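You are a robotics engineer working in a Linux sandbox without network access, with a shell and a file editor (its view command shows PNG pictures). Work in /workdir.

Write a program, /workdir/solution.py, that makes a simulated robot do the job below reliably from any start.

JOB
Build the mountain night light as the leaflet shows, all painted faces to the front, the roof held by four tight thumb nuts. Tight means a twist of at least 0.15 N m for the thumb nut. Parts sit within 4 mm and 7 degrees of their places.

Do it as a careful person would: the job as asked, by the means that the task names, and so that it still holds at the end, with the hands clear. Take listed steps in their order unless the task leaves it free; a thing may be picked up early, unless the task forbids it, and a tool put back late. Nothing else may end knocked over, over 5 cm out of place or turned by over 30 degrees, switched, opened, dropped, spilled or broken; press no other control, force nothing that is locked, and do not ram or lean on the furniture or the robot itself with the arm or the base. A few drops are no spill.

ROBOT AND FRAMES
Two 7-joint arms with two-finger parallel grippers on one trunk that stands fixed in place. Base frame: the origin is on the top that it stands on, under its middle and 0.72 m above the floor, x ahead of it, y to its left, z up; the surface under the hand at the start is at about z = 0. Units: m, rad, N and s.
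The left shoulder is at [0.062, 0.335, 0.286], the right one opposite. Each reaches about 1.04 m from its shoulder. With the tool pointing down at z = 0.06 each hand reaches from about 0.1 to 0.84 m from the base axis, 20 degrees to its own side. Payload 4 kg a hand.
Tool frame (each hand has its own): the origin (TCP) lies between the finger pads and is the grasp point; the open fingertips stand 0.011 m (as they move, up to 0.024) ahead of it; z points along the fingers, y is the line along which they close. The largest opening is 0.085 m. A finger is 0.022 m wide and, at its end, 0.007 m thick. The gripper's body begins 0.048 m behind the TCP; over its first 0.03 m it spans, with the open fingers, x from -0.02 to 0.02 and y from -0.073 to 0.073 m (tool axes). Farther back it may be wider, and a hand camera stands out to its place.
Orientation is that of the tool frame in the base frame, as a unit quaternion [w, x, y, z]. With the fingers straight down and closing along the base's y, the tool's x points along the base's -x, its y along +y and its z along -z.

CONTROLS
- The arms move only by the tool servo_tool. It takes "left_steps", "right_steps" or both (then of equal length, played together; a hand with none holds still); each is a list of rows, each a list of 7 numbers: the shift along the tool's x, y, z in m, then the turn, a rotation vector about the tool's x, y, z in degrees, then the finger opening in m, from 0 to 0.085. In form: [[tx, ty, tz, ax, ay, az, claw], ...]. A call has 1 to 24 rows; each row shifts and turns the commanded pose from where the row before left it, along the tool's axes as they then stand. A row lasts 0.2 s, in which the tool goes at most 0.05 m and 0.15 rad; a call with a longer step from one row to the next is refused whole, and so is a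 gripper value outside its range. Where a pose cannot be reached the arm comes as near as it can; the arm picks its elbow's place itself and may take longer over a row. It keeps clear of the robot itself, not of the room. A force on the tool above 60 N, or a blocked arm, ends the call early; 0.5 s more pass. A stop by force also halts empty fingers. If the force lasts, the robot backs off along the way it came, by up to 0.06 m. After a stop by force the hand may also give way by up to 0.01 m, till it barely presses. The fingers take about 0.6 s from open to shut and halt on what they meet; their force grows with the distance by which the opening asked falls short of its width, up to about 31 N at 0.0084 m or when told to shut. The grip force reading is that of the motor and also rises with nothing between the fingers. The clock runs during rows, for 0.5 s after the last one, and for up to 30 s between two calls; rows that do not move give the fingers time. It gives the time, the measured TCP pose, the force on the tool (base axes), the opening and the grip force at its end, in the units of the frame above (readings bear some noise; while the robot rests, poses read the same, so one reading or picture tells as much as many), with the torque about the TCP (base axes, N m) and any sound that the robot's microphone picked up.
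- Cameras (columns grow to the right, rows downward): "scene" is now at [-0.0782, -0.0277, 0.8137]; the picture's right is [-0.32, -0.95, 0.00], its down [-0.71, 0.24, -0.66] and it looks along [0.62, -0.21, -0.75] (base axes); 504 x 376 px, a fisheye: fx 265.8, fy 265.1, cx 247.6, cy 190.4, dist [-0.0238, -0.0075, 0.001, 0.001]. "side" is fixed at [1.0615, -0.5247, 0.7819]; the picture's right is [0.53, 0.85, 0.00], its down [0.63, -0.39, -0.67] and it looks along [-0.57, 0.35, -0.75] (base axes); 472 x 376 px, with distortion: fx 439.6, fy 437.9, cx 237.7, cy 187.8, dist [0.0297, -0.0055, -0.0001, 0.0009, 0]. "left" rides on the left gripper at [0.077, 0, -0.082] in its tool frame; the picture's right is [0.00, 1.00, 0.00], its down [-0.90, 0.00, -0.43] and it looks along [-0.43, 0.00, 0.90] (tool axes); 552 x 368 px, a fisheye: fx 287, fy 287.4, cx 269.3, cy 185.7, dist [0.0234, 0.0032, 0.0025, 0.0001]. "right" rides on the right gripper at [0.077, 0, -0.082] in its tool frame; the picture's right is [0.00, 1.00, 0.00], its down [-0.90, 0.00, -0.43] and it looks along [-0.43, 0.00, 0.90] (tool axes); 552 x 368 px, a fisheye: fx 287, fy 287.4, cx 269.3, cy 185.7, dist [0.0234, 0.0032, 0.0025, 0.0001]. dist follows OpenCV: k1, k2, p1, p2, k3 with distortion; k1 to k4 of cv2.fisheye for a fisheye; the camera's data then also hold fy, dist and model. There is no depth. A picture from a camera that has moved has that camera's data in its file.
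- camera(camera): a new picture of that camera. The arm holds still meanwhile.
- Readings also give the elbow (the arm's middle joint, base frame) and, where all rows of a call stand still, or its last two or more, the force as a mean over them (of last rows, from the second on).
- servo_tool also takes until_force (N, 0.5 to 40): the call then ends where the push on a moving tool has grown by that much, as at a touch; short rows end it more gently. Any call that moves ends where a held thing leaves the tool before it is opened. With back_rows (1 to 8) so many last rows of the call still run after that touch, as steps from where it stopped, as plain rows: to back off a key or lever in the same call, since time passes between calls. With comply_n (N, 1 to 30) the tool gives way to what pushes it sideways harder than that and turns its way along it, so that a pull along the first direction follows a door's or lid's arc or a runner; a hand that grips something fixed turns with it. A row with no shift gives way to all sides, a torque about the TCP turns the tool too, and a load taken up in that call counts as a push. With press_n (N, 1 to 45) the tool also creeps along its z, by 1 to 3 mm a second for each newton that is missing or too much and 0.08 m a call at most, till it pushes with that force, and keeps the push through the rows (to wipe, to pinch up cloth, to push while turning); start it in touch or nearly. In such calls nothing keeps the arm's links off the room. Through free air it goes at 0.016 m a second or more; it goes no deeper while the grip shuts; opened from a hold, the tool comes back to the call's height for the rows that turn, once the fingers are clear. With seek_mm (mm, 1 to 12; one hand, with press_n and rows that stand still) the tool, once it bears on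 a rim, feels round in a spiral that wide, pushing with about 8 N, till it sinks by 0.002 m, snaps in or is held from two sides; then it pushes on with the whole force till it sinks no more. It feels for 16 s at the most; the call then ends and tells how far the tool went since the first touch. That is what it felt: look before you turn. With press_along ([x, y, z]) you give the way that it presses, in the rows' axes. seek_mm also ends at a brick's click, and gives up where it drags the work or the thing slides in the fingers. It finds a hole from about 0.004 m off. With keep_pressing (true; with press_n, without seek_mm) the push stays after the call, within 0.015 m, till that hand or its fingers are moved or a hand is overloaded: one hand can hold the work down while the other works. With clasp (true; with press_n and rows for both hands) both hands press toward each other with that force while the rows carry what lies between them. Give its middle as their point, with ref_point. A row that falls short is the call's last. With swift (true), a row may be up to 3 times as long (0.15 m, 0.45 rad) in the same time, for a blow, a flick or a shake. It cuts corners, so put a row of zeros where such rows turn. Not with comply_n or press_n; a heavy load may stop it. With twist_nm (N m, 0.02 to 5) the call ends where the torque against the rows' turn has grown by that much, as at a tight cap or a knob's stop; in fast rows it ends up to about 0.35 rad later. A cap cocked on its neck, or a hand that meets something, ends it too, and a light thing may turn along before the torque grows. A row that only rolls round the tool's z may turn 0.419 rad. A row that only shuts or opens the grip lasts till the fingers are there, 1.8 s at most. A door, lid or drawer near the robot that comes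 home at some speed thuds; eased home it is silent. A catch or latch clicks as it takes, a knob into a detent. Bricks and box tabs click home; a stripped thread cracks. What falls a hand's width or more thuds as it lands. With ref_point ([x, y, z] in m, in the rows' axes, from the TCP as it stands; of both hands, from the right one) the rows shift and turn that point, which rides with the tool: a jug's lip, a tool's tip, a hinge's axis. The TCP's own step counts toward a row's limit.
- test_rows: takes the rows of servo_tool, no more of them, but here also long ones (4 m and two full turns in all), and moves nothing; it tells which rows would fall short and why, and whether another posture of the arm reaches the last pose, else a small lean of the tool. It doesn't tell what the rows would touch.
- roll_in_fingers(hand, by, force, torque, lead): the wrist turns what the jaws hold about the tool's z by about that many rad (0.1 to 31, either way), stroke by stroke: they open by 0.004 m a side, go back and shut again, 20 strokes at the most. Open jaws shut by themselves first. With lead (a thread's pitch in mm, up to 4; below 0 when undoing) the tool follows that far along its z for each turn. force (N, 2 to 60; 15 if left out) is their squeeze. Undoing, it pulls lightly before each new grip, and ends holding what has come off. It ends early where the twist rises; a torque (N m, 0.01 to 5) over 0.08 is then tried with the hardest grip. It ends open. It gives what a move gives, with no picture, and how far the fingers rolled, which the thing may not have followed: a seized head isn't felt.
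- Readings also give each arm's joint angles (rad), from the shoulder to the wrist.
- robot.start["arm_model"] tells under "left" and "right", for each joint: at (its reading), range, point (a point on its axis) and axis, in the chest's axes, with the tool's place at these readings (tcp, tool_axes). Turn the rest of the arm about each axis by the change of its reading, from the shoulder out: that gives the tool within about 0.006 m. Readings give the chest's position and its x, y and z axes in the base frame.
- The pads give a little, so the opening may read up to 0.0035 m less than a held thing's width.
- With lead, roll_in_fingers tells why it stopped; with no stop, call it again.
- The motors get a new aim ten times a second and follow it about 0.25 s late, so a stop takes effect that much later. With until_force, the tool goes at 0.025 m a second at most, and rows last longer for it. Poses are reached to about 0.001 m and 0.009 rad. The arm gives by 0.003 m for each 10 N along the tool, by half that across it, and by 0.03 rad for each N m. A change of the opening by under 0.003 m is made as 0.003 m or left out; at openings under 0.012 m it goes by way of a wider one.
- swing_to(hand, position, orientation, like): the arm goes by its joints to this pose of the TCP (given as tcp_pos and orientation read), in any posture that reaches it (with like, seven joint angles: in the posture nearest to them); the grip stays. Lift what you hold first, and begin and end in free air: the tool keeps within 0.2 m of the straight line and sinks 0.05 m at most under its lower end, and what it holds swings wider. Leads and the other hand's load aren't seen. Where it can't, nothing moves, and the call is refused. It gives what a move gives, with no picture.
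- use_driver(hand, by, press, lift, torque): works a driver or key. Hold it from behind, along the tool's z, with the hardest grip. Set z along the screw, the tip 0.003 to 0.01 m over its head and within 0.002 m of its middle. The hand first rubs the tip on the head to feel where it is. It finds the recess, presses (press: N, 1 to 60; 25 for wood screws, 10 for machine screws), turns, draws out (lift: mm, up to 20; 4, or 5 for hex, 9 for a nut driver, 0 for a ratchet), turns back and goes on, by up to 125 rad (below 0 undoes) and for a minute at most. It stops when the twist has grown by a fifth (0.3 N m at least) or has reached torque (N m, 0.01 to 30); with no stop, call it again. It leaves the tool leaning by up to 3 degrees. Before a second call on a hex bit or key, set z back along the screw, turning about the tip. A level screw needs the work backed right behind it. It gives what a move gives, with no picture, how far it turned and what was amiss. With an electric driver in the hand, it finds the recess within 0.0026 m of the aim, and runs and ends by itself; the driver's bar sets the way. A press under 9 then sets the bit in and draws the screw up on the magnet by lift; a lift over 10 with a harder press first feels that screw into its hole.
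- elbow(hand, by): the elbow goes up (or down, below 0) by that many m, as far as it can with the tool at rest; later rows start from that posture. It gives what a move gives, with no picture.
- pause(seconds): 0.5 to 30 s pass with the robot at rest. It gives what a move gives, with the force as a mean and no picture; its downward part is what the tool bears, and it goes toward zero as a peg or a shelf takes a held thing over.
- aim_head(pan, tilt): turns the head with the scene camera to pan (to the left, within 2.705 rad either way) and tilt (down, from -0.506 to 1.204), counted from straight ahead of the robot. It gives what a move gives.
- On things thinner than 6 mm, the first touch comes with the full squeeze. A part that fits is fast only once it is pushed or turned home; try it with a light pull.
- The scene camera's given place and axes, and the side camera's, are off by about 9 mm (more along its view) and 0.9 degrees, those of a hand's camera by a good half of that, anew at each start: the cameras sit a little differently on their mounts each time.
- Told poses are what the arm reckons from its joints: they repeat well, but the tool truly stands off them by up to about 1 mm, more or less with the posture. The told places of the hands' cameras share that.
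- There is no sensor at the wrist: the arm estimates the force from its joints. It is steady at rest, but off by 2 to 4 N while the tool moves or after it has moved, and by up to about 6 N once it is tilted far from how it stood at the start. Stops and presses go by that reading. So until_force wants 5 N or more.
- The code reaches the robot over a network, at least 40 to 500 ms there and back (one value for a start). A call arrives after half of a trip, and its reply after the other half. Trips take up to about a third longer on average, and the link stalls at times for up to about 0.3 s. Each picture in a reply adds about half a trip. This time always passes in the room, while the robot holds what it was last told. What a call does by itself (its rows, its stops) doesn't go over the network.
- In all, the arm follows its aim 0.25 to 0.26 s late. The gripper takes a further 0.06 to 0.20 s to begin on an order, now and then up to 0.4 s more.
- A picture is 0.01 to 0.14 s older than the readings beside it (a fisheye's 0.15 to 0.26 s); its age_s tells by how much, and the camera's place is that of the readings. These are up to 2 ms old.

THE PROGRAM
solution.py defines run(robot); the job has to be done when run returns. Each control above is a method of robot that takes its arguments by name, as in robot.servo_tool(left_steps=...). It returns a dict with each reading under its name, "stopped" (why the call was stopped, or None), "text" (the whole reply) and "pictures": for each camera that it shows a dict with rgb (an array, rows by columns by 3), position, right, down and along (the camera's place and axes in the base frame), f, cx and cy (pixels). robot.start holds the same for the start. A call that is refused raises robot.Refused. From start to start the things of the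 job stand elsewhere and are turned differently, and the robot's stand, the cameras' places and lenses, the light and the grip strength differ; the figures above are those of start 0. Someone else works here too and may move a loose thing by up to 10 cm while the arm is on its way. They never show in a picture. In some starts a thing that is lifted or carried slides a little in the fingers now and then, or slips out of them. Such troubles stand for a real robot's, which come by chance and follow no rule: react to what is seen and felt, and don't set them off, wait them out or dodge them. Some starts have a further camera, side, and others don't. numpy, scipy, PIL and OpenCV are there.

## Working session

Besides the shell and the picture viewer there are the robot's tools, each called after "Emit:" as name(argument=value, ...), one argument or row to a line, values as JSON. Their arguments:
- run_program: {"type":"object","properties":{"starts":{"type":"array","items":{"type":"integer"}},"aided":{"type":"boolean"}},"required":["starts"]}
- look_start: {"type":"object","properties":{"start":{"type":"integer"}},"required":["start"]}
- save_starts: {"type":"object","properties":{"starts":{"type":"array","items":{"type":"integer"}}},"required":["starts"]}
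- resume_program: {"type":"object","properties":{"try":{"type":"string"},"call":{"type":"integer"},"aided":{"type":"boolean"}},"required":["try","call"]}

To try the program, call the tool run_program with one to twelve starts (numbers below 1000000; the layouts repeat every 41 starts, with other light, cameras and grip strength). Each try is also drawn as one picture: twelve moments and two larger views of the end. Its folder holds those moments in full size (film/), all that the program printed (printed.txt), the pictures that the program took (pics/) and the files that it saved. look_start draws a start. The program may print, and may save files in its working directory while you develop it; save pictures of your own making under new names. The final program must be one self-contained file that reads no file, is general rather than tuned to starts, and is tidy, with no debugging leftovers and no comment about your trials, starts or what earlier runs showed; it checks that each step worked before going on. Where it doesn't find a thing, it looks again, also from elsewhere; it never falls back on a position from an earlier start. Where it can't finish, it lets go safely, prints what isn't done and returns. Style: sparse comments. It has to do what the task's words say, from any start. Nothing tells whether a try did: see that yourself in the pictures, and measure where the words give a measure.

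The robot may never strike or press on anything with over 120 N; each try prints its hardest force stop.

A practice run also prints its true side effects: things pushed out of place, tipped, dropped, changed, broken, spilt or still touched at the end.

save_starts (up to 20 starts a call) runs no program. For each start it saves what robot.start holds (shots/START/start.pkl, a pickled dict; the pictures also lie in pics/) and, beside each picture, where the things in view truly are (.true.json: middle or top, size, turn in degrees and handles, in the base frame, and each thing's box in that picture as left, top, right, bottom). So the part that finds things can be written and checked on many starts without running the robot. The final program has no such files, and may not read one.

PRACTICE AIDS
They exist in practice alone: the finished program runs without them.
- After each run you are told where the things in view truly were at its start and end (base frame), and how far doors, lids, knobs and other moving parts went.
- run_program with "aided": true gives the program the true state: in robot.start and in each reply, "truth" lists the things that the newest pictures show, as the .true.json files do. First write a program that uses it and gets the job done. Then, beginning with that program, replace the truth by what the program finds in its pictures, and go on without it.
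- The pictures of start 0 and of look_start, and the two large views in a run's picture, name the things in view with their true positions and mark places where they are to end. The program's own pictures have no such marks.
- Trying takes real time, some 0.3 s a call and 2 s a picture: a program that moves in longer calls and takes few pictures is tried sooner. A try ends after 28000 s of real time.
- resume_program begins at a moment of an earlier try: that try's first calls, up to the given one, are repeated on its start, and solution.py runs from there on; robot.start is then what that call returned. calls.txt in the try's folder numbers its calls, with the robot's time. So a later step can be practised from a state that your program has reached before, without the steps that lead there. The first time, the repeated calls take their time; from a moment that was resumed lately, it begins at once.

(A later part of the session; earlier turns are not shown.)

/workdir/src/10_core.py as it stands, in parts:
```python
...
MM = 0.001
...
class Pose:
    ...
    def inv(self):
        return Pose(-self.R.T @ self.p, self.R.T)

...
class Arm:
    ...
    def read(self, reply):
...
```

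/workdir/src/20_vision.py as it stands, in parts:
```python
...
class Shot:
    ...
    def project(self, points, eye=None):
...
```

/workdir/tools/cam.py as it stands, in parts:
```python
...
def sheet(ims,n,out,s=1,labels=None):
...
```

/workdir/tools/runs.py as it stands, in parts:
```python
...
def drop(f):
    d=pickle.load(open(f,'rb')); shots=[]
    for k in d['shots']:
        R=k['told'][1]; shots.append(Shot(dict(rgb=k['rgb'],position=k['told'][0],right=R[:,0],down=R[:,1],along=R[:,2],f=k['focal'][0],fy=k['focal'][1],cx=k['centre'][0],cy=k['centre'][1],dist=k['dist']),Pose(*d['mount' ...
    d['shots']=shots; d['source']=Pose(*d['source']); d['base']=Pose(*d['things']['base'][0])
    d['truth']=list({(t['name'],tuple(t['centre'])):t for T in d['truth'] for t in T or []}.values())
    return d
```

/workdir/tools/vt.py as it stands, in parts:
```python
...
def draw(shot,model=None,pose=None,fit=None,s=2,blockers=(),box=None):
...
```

View /tmp/a.png

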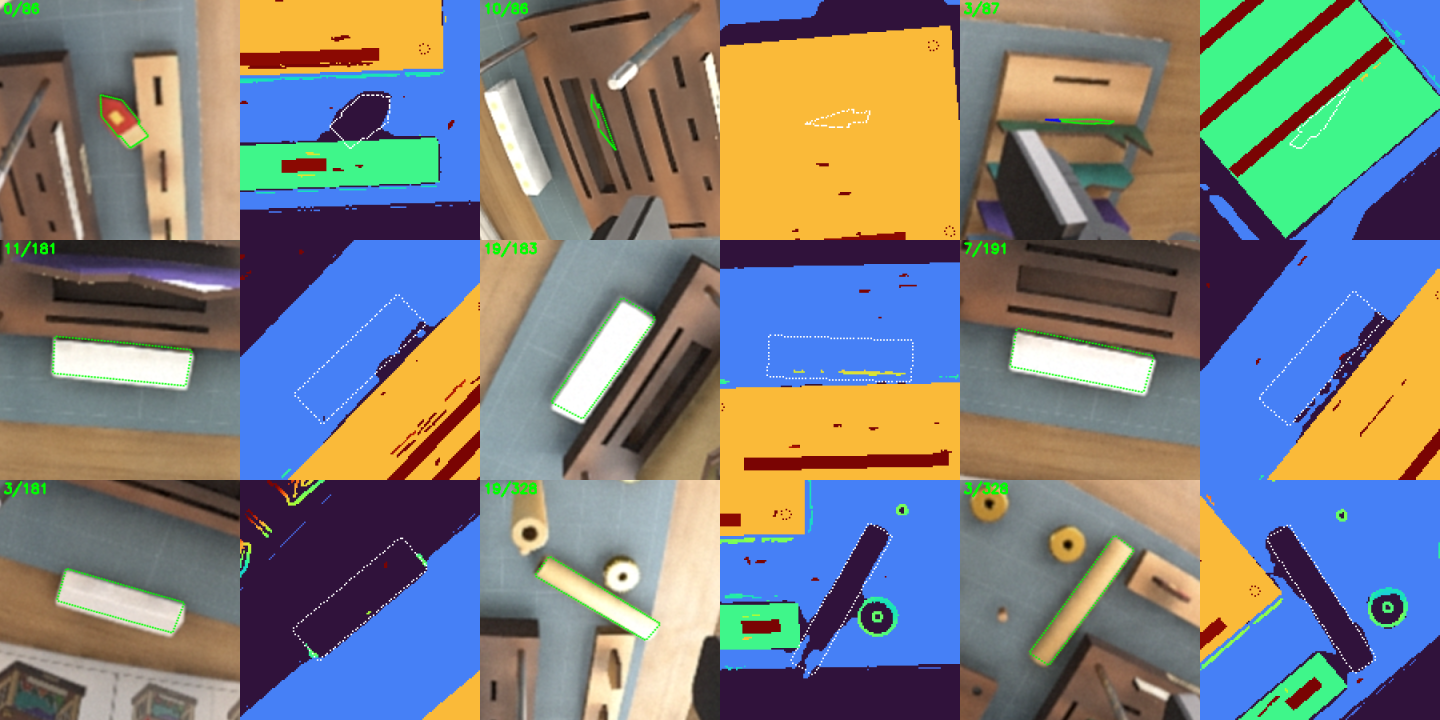

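```bash
cd /workdir && cat > /tmp/t.py <<'E'
exec(open('tools/runs.py').read())
import warnings; warnings.simplefilter('ignore')
ims=[];L=[]
for CASE in sys.argv[1:]:
    n,c=map(int,CASE.split('/')); d=drop(f'runs/016_start{n}/drop_{c:04d}.pkl'); key=d['step'].split()[0]
    t=[t for t in d['truth'] if key in t['name']][0]; mid=np.array(t['centre']); print(CASE,key,(d['base'].inv()(mid)/MM).round(),t['tilt'],'from source',((mid-d['source'].p)/MM).round())
    for k in (1,3):
        s=d['shots'][k]; u,v=s.project(mid).astype(int).clip(50,[502,318]); ims.append(draw(s,box=(u-50,v-50,u+50,v+50))); L.append(CASE)
sheet(ims,8,'/tmp/a.png',labels=L,s=.9)
E
python3 /tmp/t.py 10/86 3/87 11/87 14/89 19/86 2/87 4/86 5/86 7/87 4/118 5/139 7/160
```

```text
10/86 tent [  32. -127.   -4.] 119 from source [32.  3. 10.]
3/87 pine [ -65. -180.  -26.] 107 from source [ 29. -45. -12.]
11/87 tent [  -0. -128.   -5.] 0 from source [ 0. -1.  9.]
14/89 tent [  -1. -127.   -5.] 0 from source [-1.  0.  9.]
19/86 tent [   1. -126.   -5.] 0 from source [0. 1. 9.]
2/87 pine [ -58. -127.    1.] 0 from source [ 0. -1. 15.]
4/86 pine [ -59. -127.    1.] 0 from source [-1.  0. 15.]
5/86 cabin [  60. -128.   -4.] 0 from source [-0. -1. 10.]
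7/87 cabin [  61. -126.   -4.] 0 from source [-0.  1. 10.]
4/118 forest [-241.  -83.    3.] 0 from source [-1.  0. 17.]
5/139 hill [-240.  -47.    8.] 0 from source [-0. -0. 22.]
7/160 mountain [-239.  -10.   20.] 0 from source [ 1.  0. 34.]
```

View /tmp/a.png

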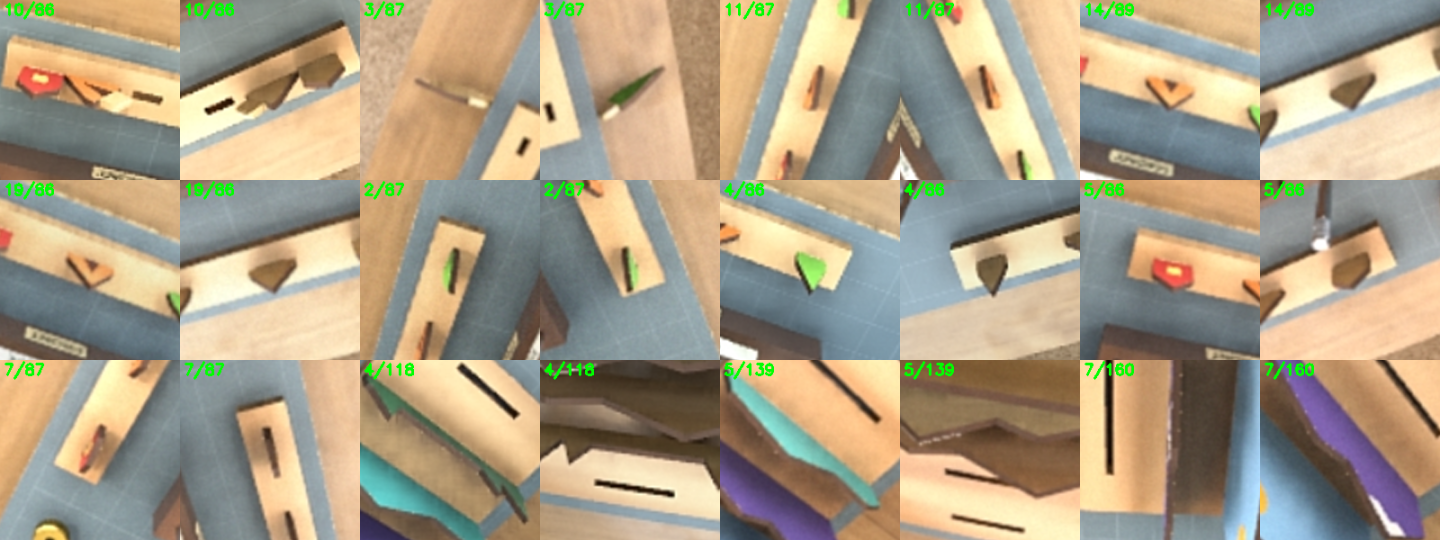

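```bash
cd /workdir && ls && wc -l src/* && cat tools/build.sh
```

```text
__pycache__
ba0.pkl
cal5.pkl
pics
runs
shots
solution.py
src
src_013
src_016
src_018
start0
tools
view
  274 src/10_core.py
  304 src/20_vision.py
  153 src/25_stray.py
  168 src/30_kit.py
  130 src/35_scene.py
  248 src/38_hands.py
  281 src/40_job.py
   12 src/90_run.py
   90 src/dev.py
   45 src/explore_lib.py
 1705 total
#!/bin/bash
# usage: build.sh final | build.sh '{"run":"007_start0","from":"hill","until":"sky"}'
cd /workdir
if [ "$1" = final ]; then cat src/[1-4]*.py src/90_run.py > solution.py
else cat src/[1-4]*.py src/dev.py > solution.py; echo "DEV=${1:-{\}}" >> solution.py; fi
python3 -m py_compile solution.py && wc -l solution.py
```

```bash
cd /workdir && cat src/10_core.py src/20_vision.py
```

```text
"""Builds the mountain night light in the leaflet's order."""
from contextlib import suppress
from copy import copy
from functools import cache
from itertools import permutations, product

import cv2
import numpy as np
from scipy.ndimage import map_coordinates, maximum_filter
from scipy.optimize import least_squares
from scipy.spatial import KDTree
from scipy.spatial.distance import cdist
from scipy.spatial.transform import Rotation

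MM = 0.001


class Trouble(Exception):
    """A step did not work."""


class Missing(Trouble):
    """Something was not found."""


class Pose:
    def __init__(self, p=(0, 0, 0), R=None):
        self.p = np.array(p, float)
        self.R = np.eye(3) if R is None else np.array(R, float)

    def __mul__(self, other):
        return Pose(self.p + self.R @ other.p, self.R @ other.R)

    def __call__(self, points):
        return np.asarray(points, float) @ self.R.T + self.p

    def inv(self):
        return Pose(-self.R.T @ self.p, self.R.T)

    def raised(self, millimetres):
        return Pose(self.p + [0, 0, millimetres * MM], self.R)

    def at_height(self, z):
        return Pose([self.p[0], self.p[1], z], self.R)

    @property
    def yaw(self):
        return float(np.degrees(np.arctan2(self.R[1, 0], self.R[0, 0])))


def rotvec(R):
    return Rotation.from_matrix(R).as_rotvec()


def place(x=0.0, y=0.0, z=0.0, yaw=0.0, pitch=0.0, roll=0.0):
    """A pose from millimetres and degrees."""
    R = Rotation.from_euler("ZYX", [yaw, pitch, roll], degrees=True).as_matrix()
    return Pose(np.array([x, y, z]) * MM, R)


def nudge(v):
    """A small motion: three shifts in millimetres and a rotation vector in degrees."""
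    return Pose(np.array(v[:3]) * MM, Rotation.from_rotvec(v[3:], degrees=True).as_matrix())


def apart(a, b):
    """The distance in millimetres and the angle in degrees between two poses."""
    return np.linalg.norm(a.p - b.p) / MM, np.degrees(np.linalg.norm(rotvec(a.R.T @ b.R)))


def wrap(angle, period=360.0):
    return (angle + period / 2) % period - period / 2


DOWN = place(roll=180)
TIP = 24.3
WRIST = np.array([0, 0, -0.3095])
NEAREST, FARTHEST = 0.26, 0.72
UPPER_ARM, FOREARM = 0.42, 0.315
TRAVEL = 200.0
LEANS = (0, 4, -4, 8, -8, 12, -12, 16, 20)
LENS = Pose([0.077, 0, -0.082], np.array([[0, 1, 0], [-0.9026, 0, -0.4304], [-0.4304, 0, 0.9026]]).T)
SIGHT = Pose(LENS.p).inv()


def tip_at(opening):
    """How far the fingertips stand ahead of the TCP."""
    return 11.0 + 57.15 * (np.sqrt(1 - ((opening / 2 - 5.7) / 57.15) ** 2) - 0.762)


class Arm:
    """One arm. Rows are relative to the commanded pose, so that pose is tracked as `aim`.

    While it carries a `part`, `holding` is the jaws' width and `hold` is the tool's pose on the part.
    """

    def __init__(self, robot, side):
        self.robot, self.side = robot, side
        model = robot.start["arm_model"][side]
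        self.shoulder = np.add(robot.start["chest position"], model["point"][1])
        self.sense = np.sign(np.dot(model["axis"][6], model["tool_axes"][2]))
        self.rest = place(380, 560 * np.sign(self.shoulder[1]), 400, 80 * np.sign(self.shoulder[1])) * DOWN
        self.read(robot.start)
        self.aim, self.claw = self.pose, 0.085
        self.mount = self.holding = self.part = self.hold = None

    def read(self, reply):
        get = lambda name: reply[f"{self.side}_{name}"]
        w, x, y, z = get("orientation")
        self.pose = Pose(get("tcp_pos"), Rotation.from_quat([x, y, z, w]).as_matrix())
        self.force = np.array(get("wrist_force"))
        self.twist, self.squeeze = get("torque")[2], get("grasp_force")
        self.joints = np.array(get("joint angles"))
        self.reversed = self.joints[1] < 0 and abs(self.joints[0]) > 1.0
        self.width = get("gripper_width") / MM
        self.reply = reply
        return reply

    def heed(self, shift=0.5, turn=0.2):
        """Draws the aim toward the measured pose, which scatters round the commanded one."""
        off = Rotation.from_rotvec(turn * rotvec(self.aim.R.T @ self.pose.R))
        self.aim = Pose(self.aim.p + shift * (self.pose.p - self.aim.p), self.aim.R @ off.as_matrix())

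    def strain(self, pose):
        """By how many millimetres a pose lies outside the arm's easy reach."""
        span = np.linalg.norm(pose(WRIST) - self.shoulder)
        return max(NEAREST - span, span - FARTHEST, 0.0) / MM

    def within_reach(self, pose, easy=False):
        """The nearest pose of the same height in reach; an easy one also keeps the elbow ahead of the shoulder."""
        way = pose(WRIST) - self.shoulder
        out = np.clip(np.linalg.norm(way), NEAREST, FARTHEST) ** 2 - way[2] ** 2
        if easy:
            out = max(out, (FOREARM + 0.06) ** 2 - (way[2] - UPPER_ARM) ** 2)
        stretch = np.sqrt(out) / np.hypot(*way[:2]) - 1
        return Pose(pose.p + way * [stretch, stretch, 0], pose.R)

    def turn_to(self, goal):
        """The turn about the vertical to a goal, the way round that the wrist allows, and the wrist's angle there."""
        here, there = (np.degrees(np.arctan2(*(pose(WRIST) - self.shoulder)[1::-1])) for pose in (self.aim, goal))
        turn = wrap(goal.yaw - self.aim.yaw)
        joint = np.degrees(self.joints[6]) - self.sense * (turn - wrap(there - here))
        return turn + self.sense * (joint - wrap(joint)), wrap(joint)

    def slack(self, spot):
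        """The heading over a spot at which the wrist is in the middle of its range."""
        return self.sense * self.turn_to(spot * DOWN)[1]

    def rows_to(self, goal, step=40.0, turn=8.0):
        start = self.aim
        spin = rotvec(start.R.T @ goal.R)
        distance, angle = apart(start, goal)
        n = max(1, int(np.ceil(max(distance / step, angle / turn) - 1e-6)))
        rows = []
        for i in range(n):
            R = start.R @ Rotation.from_rotvec(spin * i / n).as_matrix()
            rows.append([*(R.T @ (goal.p - start.p) / n), *np.degrees(spin / n), self.claw])
        self.aim = goal
        return rows

    def rows_round(self, angle, sink=0.0, step=12.0):
        """Rows that roll the tool clockwise about its own axis while it sinks by some millimetres."""
        n = max(1, round(abs(angle) / step))
        self.aim = self.aim * place(z=sink, yaw=angle)
        return [[0, 0, sink * MM / n, 0, 0, angle / n, self.claw]] * n

    def rows_still(self, opening, count=1):
        self.claw = opening * MM
        return [[0, 0, 0, 0, 0, 0, self.claw]] * count

    def send(self, rows, **options):
        """Plays rows and tells whether the touch or twist that was asked for ended them."""
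        stopped = ""
        for i in range(0, len(rows), 24):
            steps = [[float(v) for v in row] for row in rows[i:i + 24]]
            reply = self.read(self.robot.servo_tool(**{f"{self.side}_steps": steps}, **options))
            stopped = reply["stopped"]
            if stopped:
                self.heed(1.0, 0.0 if "as was asked" in stopped else 1.0)
                break
        if self.holding and self.width < self.holding - 2.5:
            self.holding = None
            raise Trouble("it slipped out of the fingers")
        if stopped and "asked" not in stopped:
            raise Trouble(stopped)
        if "out of reach" in self.reply["text"] and max(apart(self.aim, self.pose)) > 2.5:
            self.heed(1.0, 1.0)
            raise Trouble("a pose is out of reach")
        return bool(stopped)

    def move(self, *goals, step=40.0, turn=8.0):
        self.send([row for goal in goals for row in self.rows_to(goal, step, turn)])
        self.heed()

    def feel(self, goal, force, step=1.0):
        """Goes toward a pose and tells whether the tool met something."""
        return self.send(self.rows_to(goal, step), until_force=force)

    def ease_off(self, spot, force, roll=0.0):
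        """Ends a press on a spot, for which the commanded pose has sunk by up to a millimetre a newton."""
        clear = Pose(spot.p, self.aim.R).at_height(self.aim.p[2]).raised(force + 4)
        self.send(self.rows_to(clear, step=7) + self.rows_round(roll))
        self.aim = self.aim.at_height(self.pose.p[2])
        self.heed()

    def travel(self, goal, height=TRAVEL):
        """Rises to `height` millimetres, crosses over to a pose and comes down to it."""
        start = self.within_reach(self.aim.at_height(max(height * MM, self.aim.p[2])))
        end = self.within_reach(goal.at_height(max(height * MM, goal.p[2])))
        turn = self.turn_to(end)[0]
        lean = rotvec((place(yaw=turn).R @ start.R).T @ end.R)
        way = [Pose(start.p + (end.p - start.p) * s,
                    place(yaw=turn * s).R @ start.R @ Rotation.from_rotvec(lean * s).as_matrix())
               for s in np.linspace(0, 1, 2 + int(abs(turn) / 90))]
        way = [self.aim, *way, goal]
        self.move(*[b for a, b in zip(way, way[1:]) if max(apart(a, b)) > 0.01] or [goal])

    def raise_elbow(self):
        with suppress(self.robot.Refused):
            self.read(self.robot.elbow(hand=self.side, by=0.2))

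    def park(self):
        """Goes out of the way, and turns the shoulder back if it has come to face the rear."""
        self.travel(self.rest, 400)
        if self.reversed:
            like = wrap(self.joints * [1, -1, 1, 1, 1, 1, 1] + [np.pi, 0, np.pi, 0, 0, 0, 0], 2 * np.pi)
            quaternion = np.roll(Rotation.from_matrix(self.rest.R).as_quat(), 1)
            with suppress(self.robot.Refused):
                self.read(self.robot.swing_to(hand=self.side, position=self.rest.p.tolist(),
                                              orientation=quaternion.tolist(), like=like.tolist()))
        self.heed(1.0, 1.0)

    def jaws(self, opening):
        self.holding = None
        self.send(self.rows_still(opening, 3))

    def grasp(self, width, doubt=1.5):
        self.jaws(0)
        log("  gripped", show(self.aim.inv() * self.pose), self.width, self.squeeze, self.force)
        if self.width < 2 or abs(self.width - width) > doubt:
            self.jaws(min(max(self.width + 4, width + 10), 85))
            raise Trouble("the fingers did not close on it")
        self.holding = self.width
        self.heed()

    def look(self):
        self.read(self.robot.pause(seconds=0.5))
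        self.heed(0.5, 0.3)
        picture = self.robot.camera(camera=self.side)["pictures"][self.side]
        shot = Shot(picture, self.mount or Pose(), self.pose, self.width)
        if self.holding:
            shot.blockers.append(Box(self.pose * self.hold.inv(), *self.part.box))
        return shot

    def look_at(self, spot, height, leans=LEANS):
        """A picture from `height` millimetres over a spot, with the hand heading as the spot does."""
        poses = [spot * place(z=height, pitch=-lean) * DOWN * SIGHT for lean in leans]
        pose = min((pose.at_height(max(pose.p[2], TRAVEL * MM)) for pose in poses), key=self.strain)
        self.travel(self.within_reach(pose, easy=True))
        return self.look()

    def look_closely(self, point):
        """Pictures of a place from all sides."""
        spot = place(*point[:2] / MM, 25, np.degrees(np.arctan2(*(point - self.shoulder)[1::-1])))
        middle, shots = self.slack(spot), []
        for yaw in (-140, -70, 0, 70, 140):
            poses = [spot * place(pitch=lean) * place(yaw=middle + yaw) * place(130, 0, 270) * DOWN * SIGHT
                     for lean in (0, 6, -6, 12, -12, 18, 24)]
            poses = [pose.at_height(max(pose.p[2], TRAVEL * MM)) for pose in poses]
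            pose = min(poses, key=lambda pose: round(apart(pose, self.within_reach(pose, easy=True))[0]))
            self.travel(self.within_reach(pose, easy=True))
            self.raise_elbow()
            shots.append(self.look())
        return shots


WARM = (1.0, 0.0, -0.6)
LIGHT = (0.5, 0.4, 0.1)
BLUE = (0.0, 0.2, 0.8)
ANY = None
OPPONENTS = ((0.4, 0.4, 0.2), (1.5, -1.5, 0.0), (0.6, 0.6, -1.2))


def unit(v):
    return v / np.maximum(np.linalg.norm(v, axis=-1, keepdims=True), 1e-12)


class Box:
    """Something that hides what lies behind it; its corners are in millimetres."""

    def __init__(self, pose, low, high):
        self.pose, self.low, self.high = pose, np.array(low) * MM, np.array(high) * MM

    def hides(self, eye, points):
        back = self.pose.inv()
        start = back(eye)
        way = back(points) - start
        way[abs(way) < 1e-12] = 1e-12
        a, b = (self.low - start) / way, (self.high - start) / way
        enter, leave = np.minimum(a, b).max(1), np.maximum(a, b).min(1)
        return (enter < leave) & (enter < 1) & (leave > 0)


class Shot:
    """A picture from a hand camera, whose true place differs from the told one by `mount`."""

    def __init__(self, picture, mount, tool, opening):
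        axes = Rotation.from_matrix(np.array([picture["right"], picture["down"], picture["along"]]).T)
        self.told = Pose(picture["position"], axes.as_matrix())
        self.eye = self.told * mount
        self.tool = tool
        self.rgb = np.asarray(picture["rgb"], np.float32)
        self.focal = np.array([picture["f"], picture.get("fy", picture["f"])])
        self.centre = np.array([picture["cx"], picture["cy"]])
        self.dist = np.array(picture.get("dist", np.zeros(4)), float)
        self.opening = opening
        self.channels = {}
        self.blockers = self.fingers()

    def fingers(self):
        half, tip = self.opening / 2, tip_at(self.opening)
        boxes = [Box(self.tool, (-22, -76, -80), (22, 76, -40))]
        for side in (self.tool, self.tool * place(yaw=180)):
            boxes += [Box(side, (-12.5, half - 1, tip - 40), (12.5, half + 15, tip + 1.5)),
                      Box(side, (-21, half - 1, -60), (21, half + 34, tip - 36)),
                      Box(side, (-15, half + 20, -60), (15, 76, tip - 46))]
        return boxes

    def channel(self, mix):
        if mix not in self.channels:
            self.channels[mix] = self.rgb @ np.array(mix, np.float32)
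        return self.channels[mix]

    def project(self, points, eye=None):
        eye = eye or self.eye
        q = (points - eye.p) @ eye.R
        r = np.hypot(q[..., 0], q[..., 1])
        theta = np.arctan2(r, q[..., 2])
        t, k = theta * theta, self.dist
        scale = theta * (1 + t * (k[0] + t * (k[1] + t * (k[2] + t * k[3])))) / np.maximum(r, 1e-12)
        return q[..., :2] * scale[..., None] * self.focal + self.centre

    def sees(self, points, blockers=()):
        uv = self.project(points)
        height, width = self.rgb.shape[:2]
        ok = (uv > 4).all(1) & (uv < [width - 5, height - 5]).all(1)
        for box in [*self.blockers, *blockers]:
            ok &= ~box.hides(self.eye.p, points)
        return ok

    def pixels(self, uv):
        i = np.rint(uv).astype(int).clip(0, np.array(self.rgb.shape[1::-1]) - 1)
        return i[..., 1], i[..., 0]

    def colours(self, points):
        return self.rgb[self.pixels(self.project(points))]

    def sample(self, mix, uv):
        if mix is ANY:
            return np.stack([self.sample(mix, uv) for mix in OPPONENTS], -1)
        return map_coordinates(self.channel(mix), [uv[..., 1], uv[..., 0]], order=1, mode="nearest")


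class Edges:
    """Points on a thing's edges, with the direction along each edge and the one in which `mix` grows."""

    def __init__(self, mix, points, along, up):
        self.mix, self.points, self.along, self.up = mix, points, along, up


def rectangle(mix, x, y, z, length, width, dark=False, spacing=2.0, margin=1.3):
    points, along, up = [], [], []
    for normal, depth, span in (((1, 0), length, width), ((-1, 0), length, width),
                                ((0, 1), width, length), ((0, -1), width, length)):
        n = np.array([*normal, 0.0])
        t = np.array([-n[1], n[0], 0.0])
        count = max(2, int((span - 2 * margin) / spacing))
        for s in np.linspace(margin - span / 2, span / 2 - margin, count):
            points.append(np.array([x, y, z]) + n * depth / 2 + t * s)
            along.append(t)
            up.append(n if dark else -n)
    return Edges(mix, np.array(points) * MM, np.array(along), np.array(up))


def circle(mix, x, y, z, diameter, dark=False, count=24):
    a = np.arange(count) * 2 * np.pi / count
    n = np.c_[np.cos(a), np.sin(a), 0 * a]
    points = np.array([x, y, z]) + n * diameter / 2
    return Edges(mix, points * MM, np.c_[-n[:, 1], n[:, 0], 0 * a], n if dark else -n)


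def lines(mix, corners, z=0.0, spacing=1.5, margin=0.8):
    """Edges from corner to corner; `mix` grows to their right."""
    points, along = [], []
    corners = np.c_[corners, np.full(len(corners), z)]
    for a, b in zip(corners, corners[1:]):
        length = np.linalg.norm(b - a)
        for s in np.linspace(margin, length - margin, max(2, int(length / spacing))):
            points.append(a + (b - a) * s / length)
            along.append((b - a) / length)
    return Edges(mix, np.array(points) * MM, np.array(along), np.cross(along, [0, 0, 1]))


def doubled(x, y):
    """A direction at twice its angle, which makes it equal to its opposite."""
    return np.array([x * x - y * y, 2 * x * y])


class Match:
    """Where the edges of a model were found in one shot."""

    def __init__(self, shot, model, pose, reach, blockers=(), contrast=9.0):
        self.shot = shot
        parts = []
        for index, edges in enumerate(model):
            world = pose(edges.points)
            seen = shot.sees(world, blockers)
            if not seen.any():
                continue
            world = world[seen]
            uv = shot.project(world)
            along = unit(shot.project(world + edges.along[seen] @ pose.R.T * 1e-4) - uv)
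            up = shot.project(world + edges.up[seen] @ pose.R.T * 1e-4) - uv
            normal = np.c_[along[:, 1], -along[:, 0]]
            normal *= np.sign((normal * up).sum(1))[:, None]
            steps = np.arange(-reach - 1.25, reach + 1.3, 0.25)
            line = uv[:, None] + normal[:, None] * steps[None, :, None]
            profile = sum(shot.sample(edges.mix, line + d * along[:, None]) for d in (-0.7, 0.0, 0.7)) / 3
            rise, offsets = profile[:, 6:] - profile[:, :-6], steps[3:-3]
            if edges.mix is ANY:
                rise = np.linalg.norm(rise, axis=-1)
            peak = (rise * np.exp(-0.5 * (offsets / (1.2 * reach)) ** 2)).argmax(1).clip(2, len(offsets) - 3)
            row = np.arange(len(peak))
            for _ in range(2):
                peak = (peak + np.sign(rise[row, peak + 1] - rise[row, peak - 1]).astype(int)
                        * (np.maximum(rise[row, peak + 1], rise[row, peak - 1]) > rise[row, peak])
                        ).clip(2, len(offsets) - 3)
            a, b, c = rise[row, peak - 2], rise[row, peak], rise[row, peak + 2]
            offset = offsets[peak] + 0.5 * np.clip(0.5 * (a - c) / np.minimum(a - 2 * b + c, -1e-6), -1, 1)
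            found = (b > contrast) & (abs(offset) < reach - 0.1)
            parts.append((edges.points[seen], uv + normal * offset[:, None], normal, found, np.full(len(uv), index)))
        if not parts:
            parts = [(np.zeros((0, 3)), np.zeros((0, 2)), np.zeros((0, 2)), np.zeros(0, bool), np.zeros(0, int))]
        points, uv, normal, found, group = (np.concatenate(column) for column in zip(*parts))
        self.expected = np.bincount(group, minlength=len(model))
        self.points, self.uv, self.normal, self.group = points[found], uv[found], normal[found], group[found]

    def errors(self, pose, eye=None):
        return ((self.shot.project(pose(self.points), eye) - self.uv) * self.normal).sum(1)


class Fit:
    """The pose that lays a model on its edges. `freedom` is the doubt about each of nudge()'s six numbers."""

    def __init__(self, shots, model, guess, freedom, blockers=(), reaches=(4, 2.5, 1.8), contrast=9.0):
        free = np.flatnonzero(freedom)
        doubt = np.array(freedom, float)[free]
        x = np.zeros(len(free) + len(model))

        def pose_of(x):
            v = np.zeros(6)
            v[free] = x[:len(free)]
            return guess * nudge(v)

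        def errors(x):
            pose = pose_of(x)
            return np.concatenate([m.errors(pose) - x[len(free):][m.group] for m in matches])

        for reach in reaches:
            matches = [Match(shot, model, pose_of(x), reach, blockers, contrast) for shot in shots]
            for _ in range(3):
                e = errors(x)
                weight = 1 / (1 + (e / (0.25 * reach)) ** 2) / 0.4 ** 2
                slope = np.array([(errors(x + d) - e) / 0.01 for d in np.eye(len(x))[:len(free)] * 0.01]).T
                groups = np.concatenate([m.group for m in matches])
                J = np.c_[slope.reshape(len(e), len(free)), -np.eye(len(model))[groups]]
                prior = np.r_[doubt, np.full(len(model), 0.15)] ** -2.0
                normal = J.T @ (J * weight[:, None]) + np.diag(prior)
                x = x - np.linalg.solve(normal, J.T @ (weight * e) + prior * x)
        self.pose, self.matches = pose_of(x), matches
        self.good = np.bincount(groups[abs(errors(x)) < 0.8], minlength=len(model))
        self.expected = sum(m.expected for m in matches)
        self.share = self.good.sum() / max(self.expected.sum(), 1)

    def shows(self, share):
        return self.share > share and self.expected.sum() > 24 and (self.good >= 0.6 * share * self.expected).all()


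def candidates(shots, model, around, radius, yaws, count=3, blockers=(), cell=1.5):
    """The best upright poses of a model within `radius` mm of `around`, by the slopes of its level edges."""
    size = max(np.linalg.norm(edges.points[:, :2], axis=1).max() for edges in model) / MM
    border = int(size / cell) + 3
    half = int(radius / cell) + border
    ticks = np.arange(-half, half + 1) * cell * MM
    x, y = np.meshgrid(ticks, ticks)
    layers = {}
    for edges in model:
        layers.setdefault((edges.mix, round(edges.points[0, 2], 4)), []).append(edges)
    slopes = {}
    for mix, z in layers:
        points = around(np.c_[x.ravel(), y.ravel(), np.full(x.size, z)])
        total, seen = np.zeros((2, *x.shape), np.float32), np.zeros(x.shape, np.float32)
        for shot in shots:
            visible = shot.sees(points, blockers).reshape(x.shape)
            flat = cv2.GaussianBlur(shot.sample(mix, shot.project(points).reshape(*x.shape, 2)), (0, 0), 0.7)
            slope = np.array([cv2.Sobel(flat, cv2.CV_32F, 1, 0), cv2.Sobel(flat, cv2.CV_32F, 0, 1)]) / 8
            if mix is ANY:
                slope = doubled(*slope).sum(-1)
                slope /= np.sqrt(np.hypot(*slope)) + 1e-6
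            total += slope / (np.hypot(*slope) + 3.3 * cell) * visible
            seen += visible
        slopes[mix, z] = total / np.maximum(seen, max(1.0, len(shots) / 2))
    scores = []
    for yaw in yaws:
        R = place(yaw=yaw).R
        score = 0
        for key, group in layers.items():
            spot = np.rint(np.concatenate([e.points for e in group]) @ R.T / (cell * MM)).astype(int) + border
            up = np.concatenate([e.up for e in group]) @ R.T
            if key[0] is ANY:
                up = doubled(*up.T[:2]).T
            for axis in (0, 1):
                kernel = np.zeros((2 * border + 1,) * 2, np.float32)
                np.add.at(kernel, (spot[:, 1], spot[:, 0]), up[:, axis])
                score = score + cv2.matchTemplate(slopes[key][axis], kernel, cv2.TM_CCORR)
        scores.append(score / sum(len(edges.points) for edges in model))
    best, which = np.max(scores, 0), np.argmax(scores, 0)
    peaks = np.argwhere(best == maximum_filter(best, size=int(8 / cell) * 2 + 1))
    peaks = sorted(peaks, key=lambda ij: -best[ij[0], ij[1]])[:count]
    middle = half - border
    return [(best[i, j], around * place((j - middle) * cell, (i - middle) * cell, 0, yaws[which[i, j]]))
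            for i, j in peaks]


def calibrate(shots, model, guesses, height):
    """Finds the camera's place on its mount and the model's pose from shots taken with the wrist turned."""
    start = place(*guesses[0].p[:2] / MM, height, guesses[0].yaw)
    doubt = np.r_[6, 6, 6, 0.6, 0.6, 0.6, 50, 50, 0.5, 10, 0.5, np.tile([0.3] * 3 + [0.05] * 3, len(shots))]

    def unpack(x):
        mount = nudge(x[:6])
        eyes = [shot.told * mount * nudge(v) for shot, v in zip(shots, x[11:].reshape(-1, 6))]
        return mount, start * place(*x[6:10]), eyes

    def residuals(x):
        _, pose, eyes = unpack(x)
        return np.concatenate([(m.errors(pose, eye) - x[10]) / 0.4 for m, eye in zip(matches, eyes)] + [x / doubt])

    matches = [Match(shot, model, guess, 2.0) for shot, guess in zip(shots, guesses)]
    x = least_squares(residuals, np.zeros(len(doubt)), x_scale=doubt, max_nfev=6).x
    for _ in range(2):
        _, pose, eyes = unpack(x)
        for shot, eye in zip(shots, eyes):
            shot.eye = eye
        matches = [Match(shot, model, pose, 1.8) for shot in shots]
        x = least_squares(residuals, x, x_scale=doubt, loss="soft_l1", max_nfev=8).x
    mount, pose, _ = unpack(x)
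    for shot in shots:
        shot.eye = shot.told * mount
    return mount, pose, float(np.median(abs(residuals(x)))) * 0.4


def fit_in_hand(sheet, hold, shots, tools):
    """The tool's pose on a held sheet, from pictures that the other hand took with the tool at `tools`."""
    for shot, tool in zip(shots, tools):
        shot.eye, shot.blockers = hold * tool.inv() * shot.eye, []
    finger = hold * place(yaw=180 * (hold.inv()(shots[0].eye.p)[1] < 0)) * place(0, SHEET / 2, TIP, roll=-90)
    guess = candidates(shots, FINGER, finger, 4.5, [0.0], 1, cell=0.5)[0][1]
    seen = Fit(shots, FINGER, guess, (0.4, 0.4, 0, 0, 0, 0), (), (1.8, 1.8), 3.0)
    for shot in shots:
        shot.eye = finger * seen.pose.inv() * shot.eye
        shot.blockers = [Box(hold, (-12.5, -10, -15), (12.5, 10, TIP + 1)), Box(hold, (-20, -30, -90), (20, 30, -15))]
    face = place(y=SHEET / 2 * np.sign(shots[0].eye.p[1]), roll=90)
    guesses = candidates(shots, sheet.outline, face * place(y=-8), 24, np.arange(-16, 17, 1.0), cell=1.0)
    fit = max((Fit(shots, sheet.outline, guess, (2, 2, 0, 0, 0, 2), (), (2.5, 1.8), 6.0) for _, guess in guesses),
              key=lambda fit: fit.share - 0.004 * sum(apart(face, fit.pose)))
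    log("  in hand", show(finger.inv() * seen.pose)[:2], seen.share, show(fit.pose * face.inv())[::2], fit.share, fit.expected.sum())
    return face * fit.pose.inv() * hold if fit.share > 0.45 else hold
```

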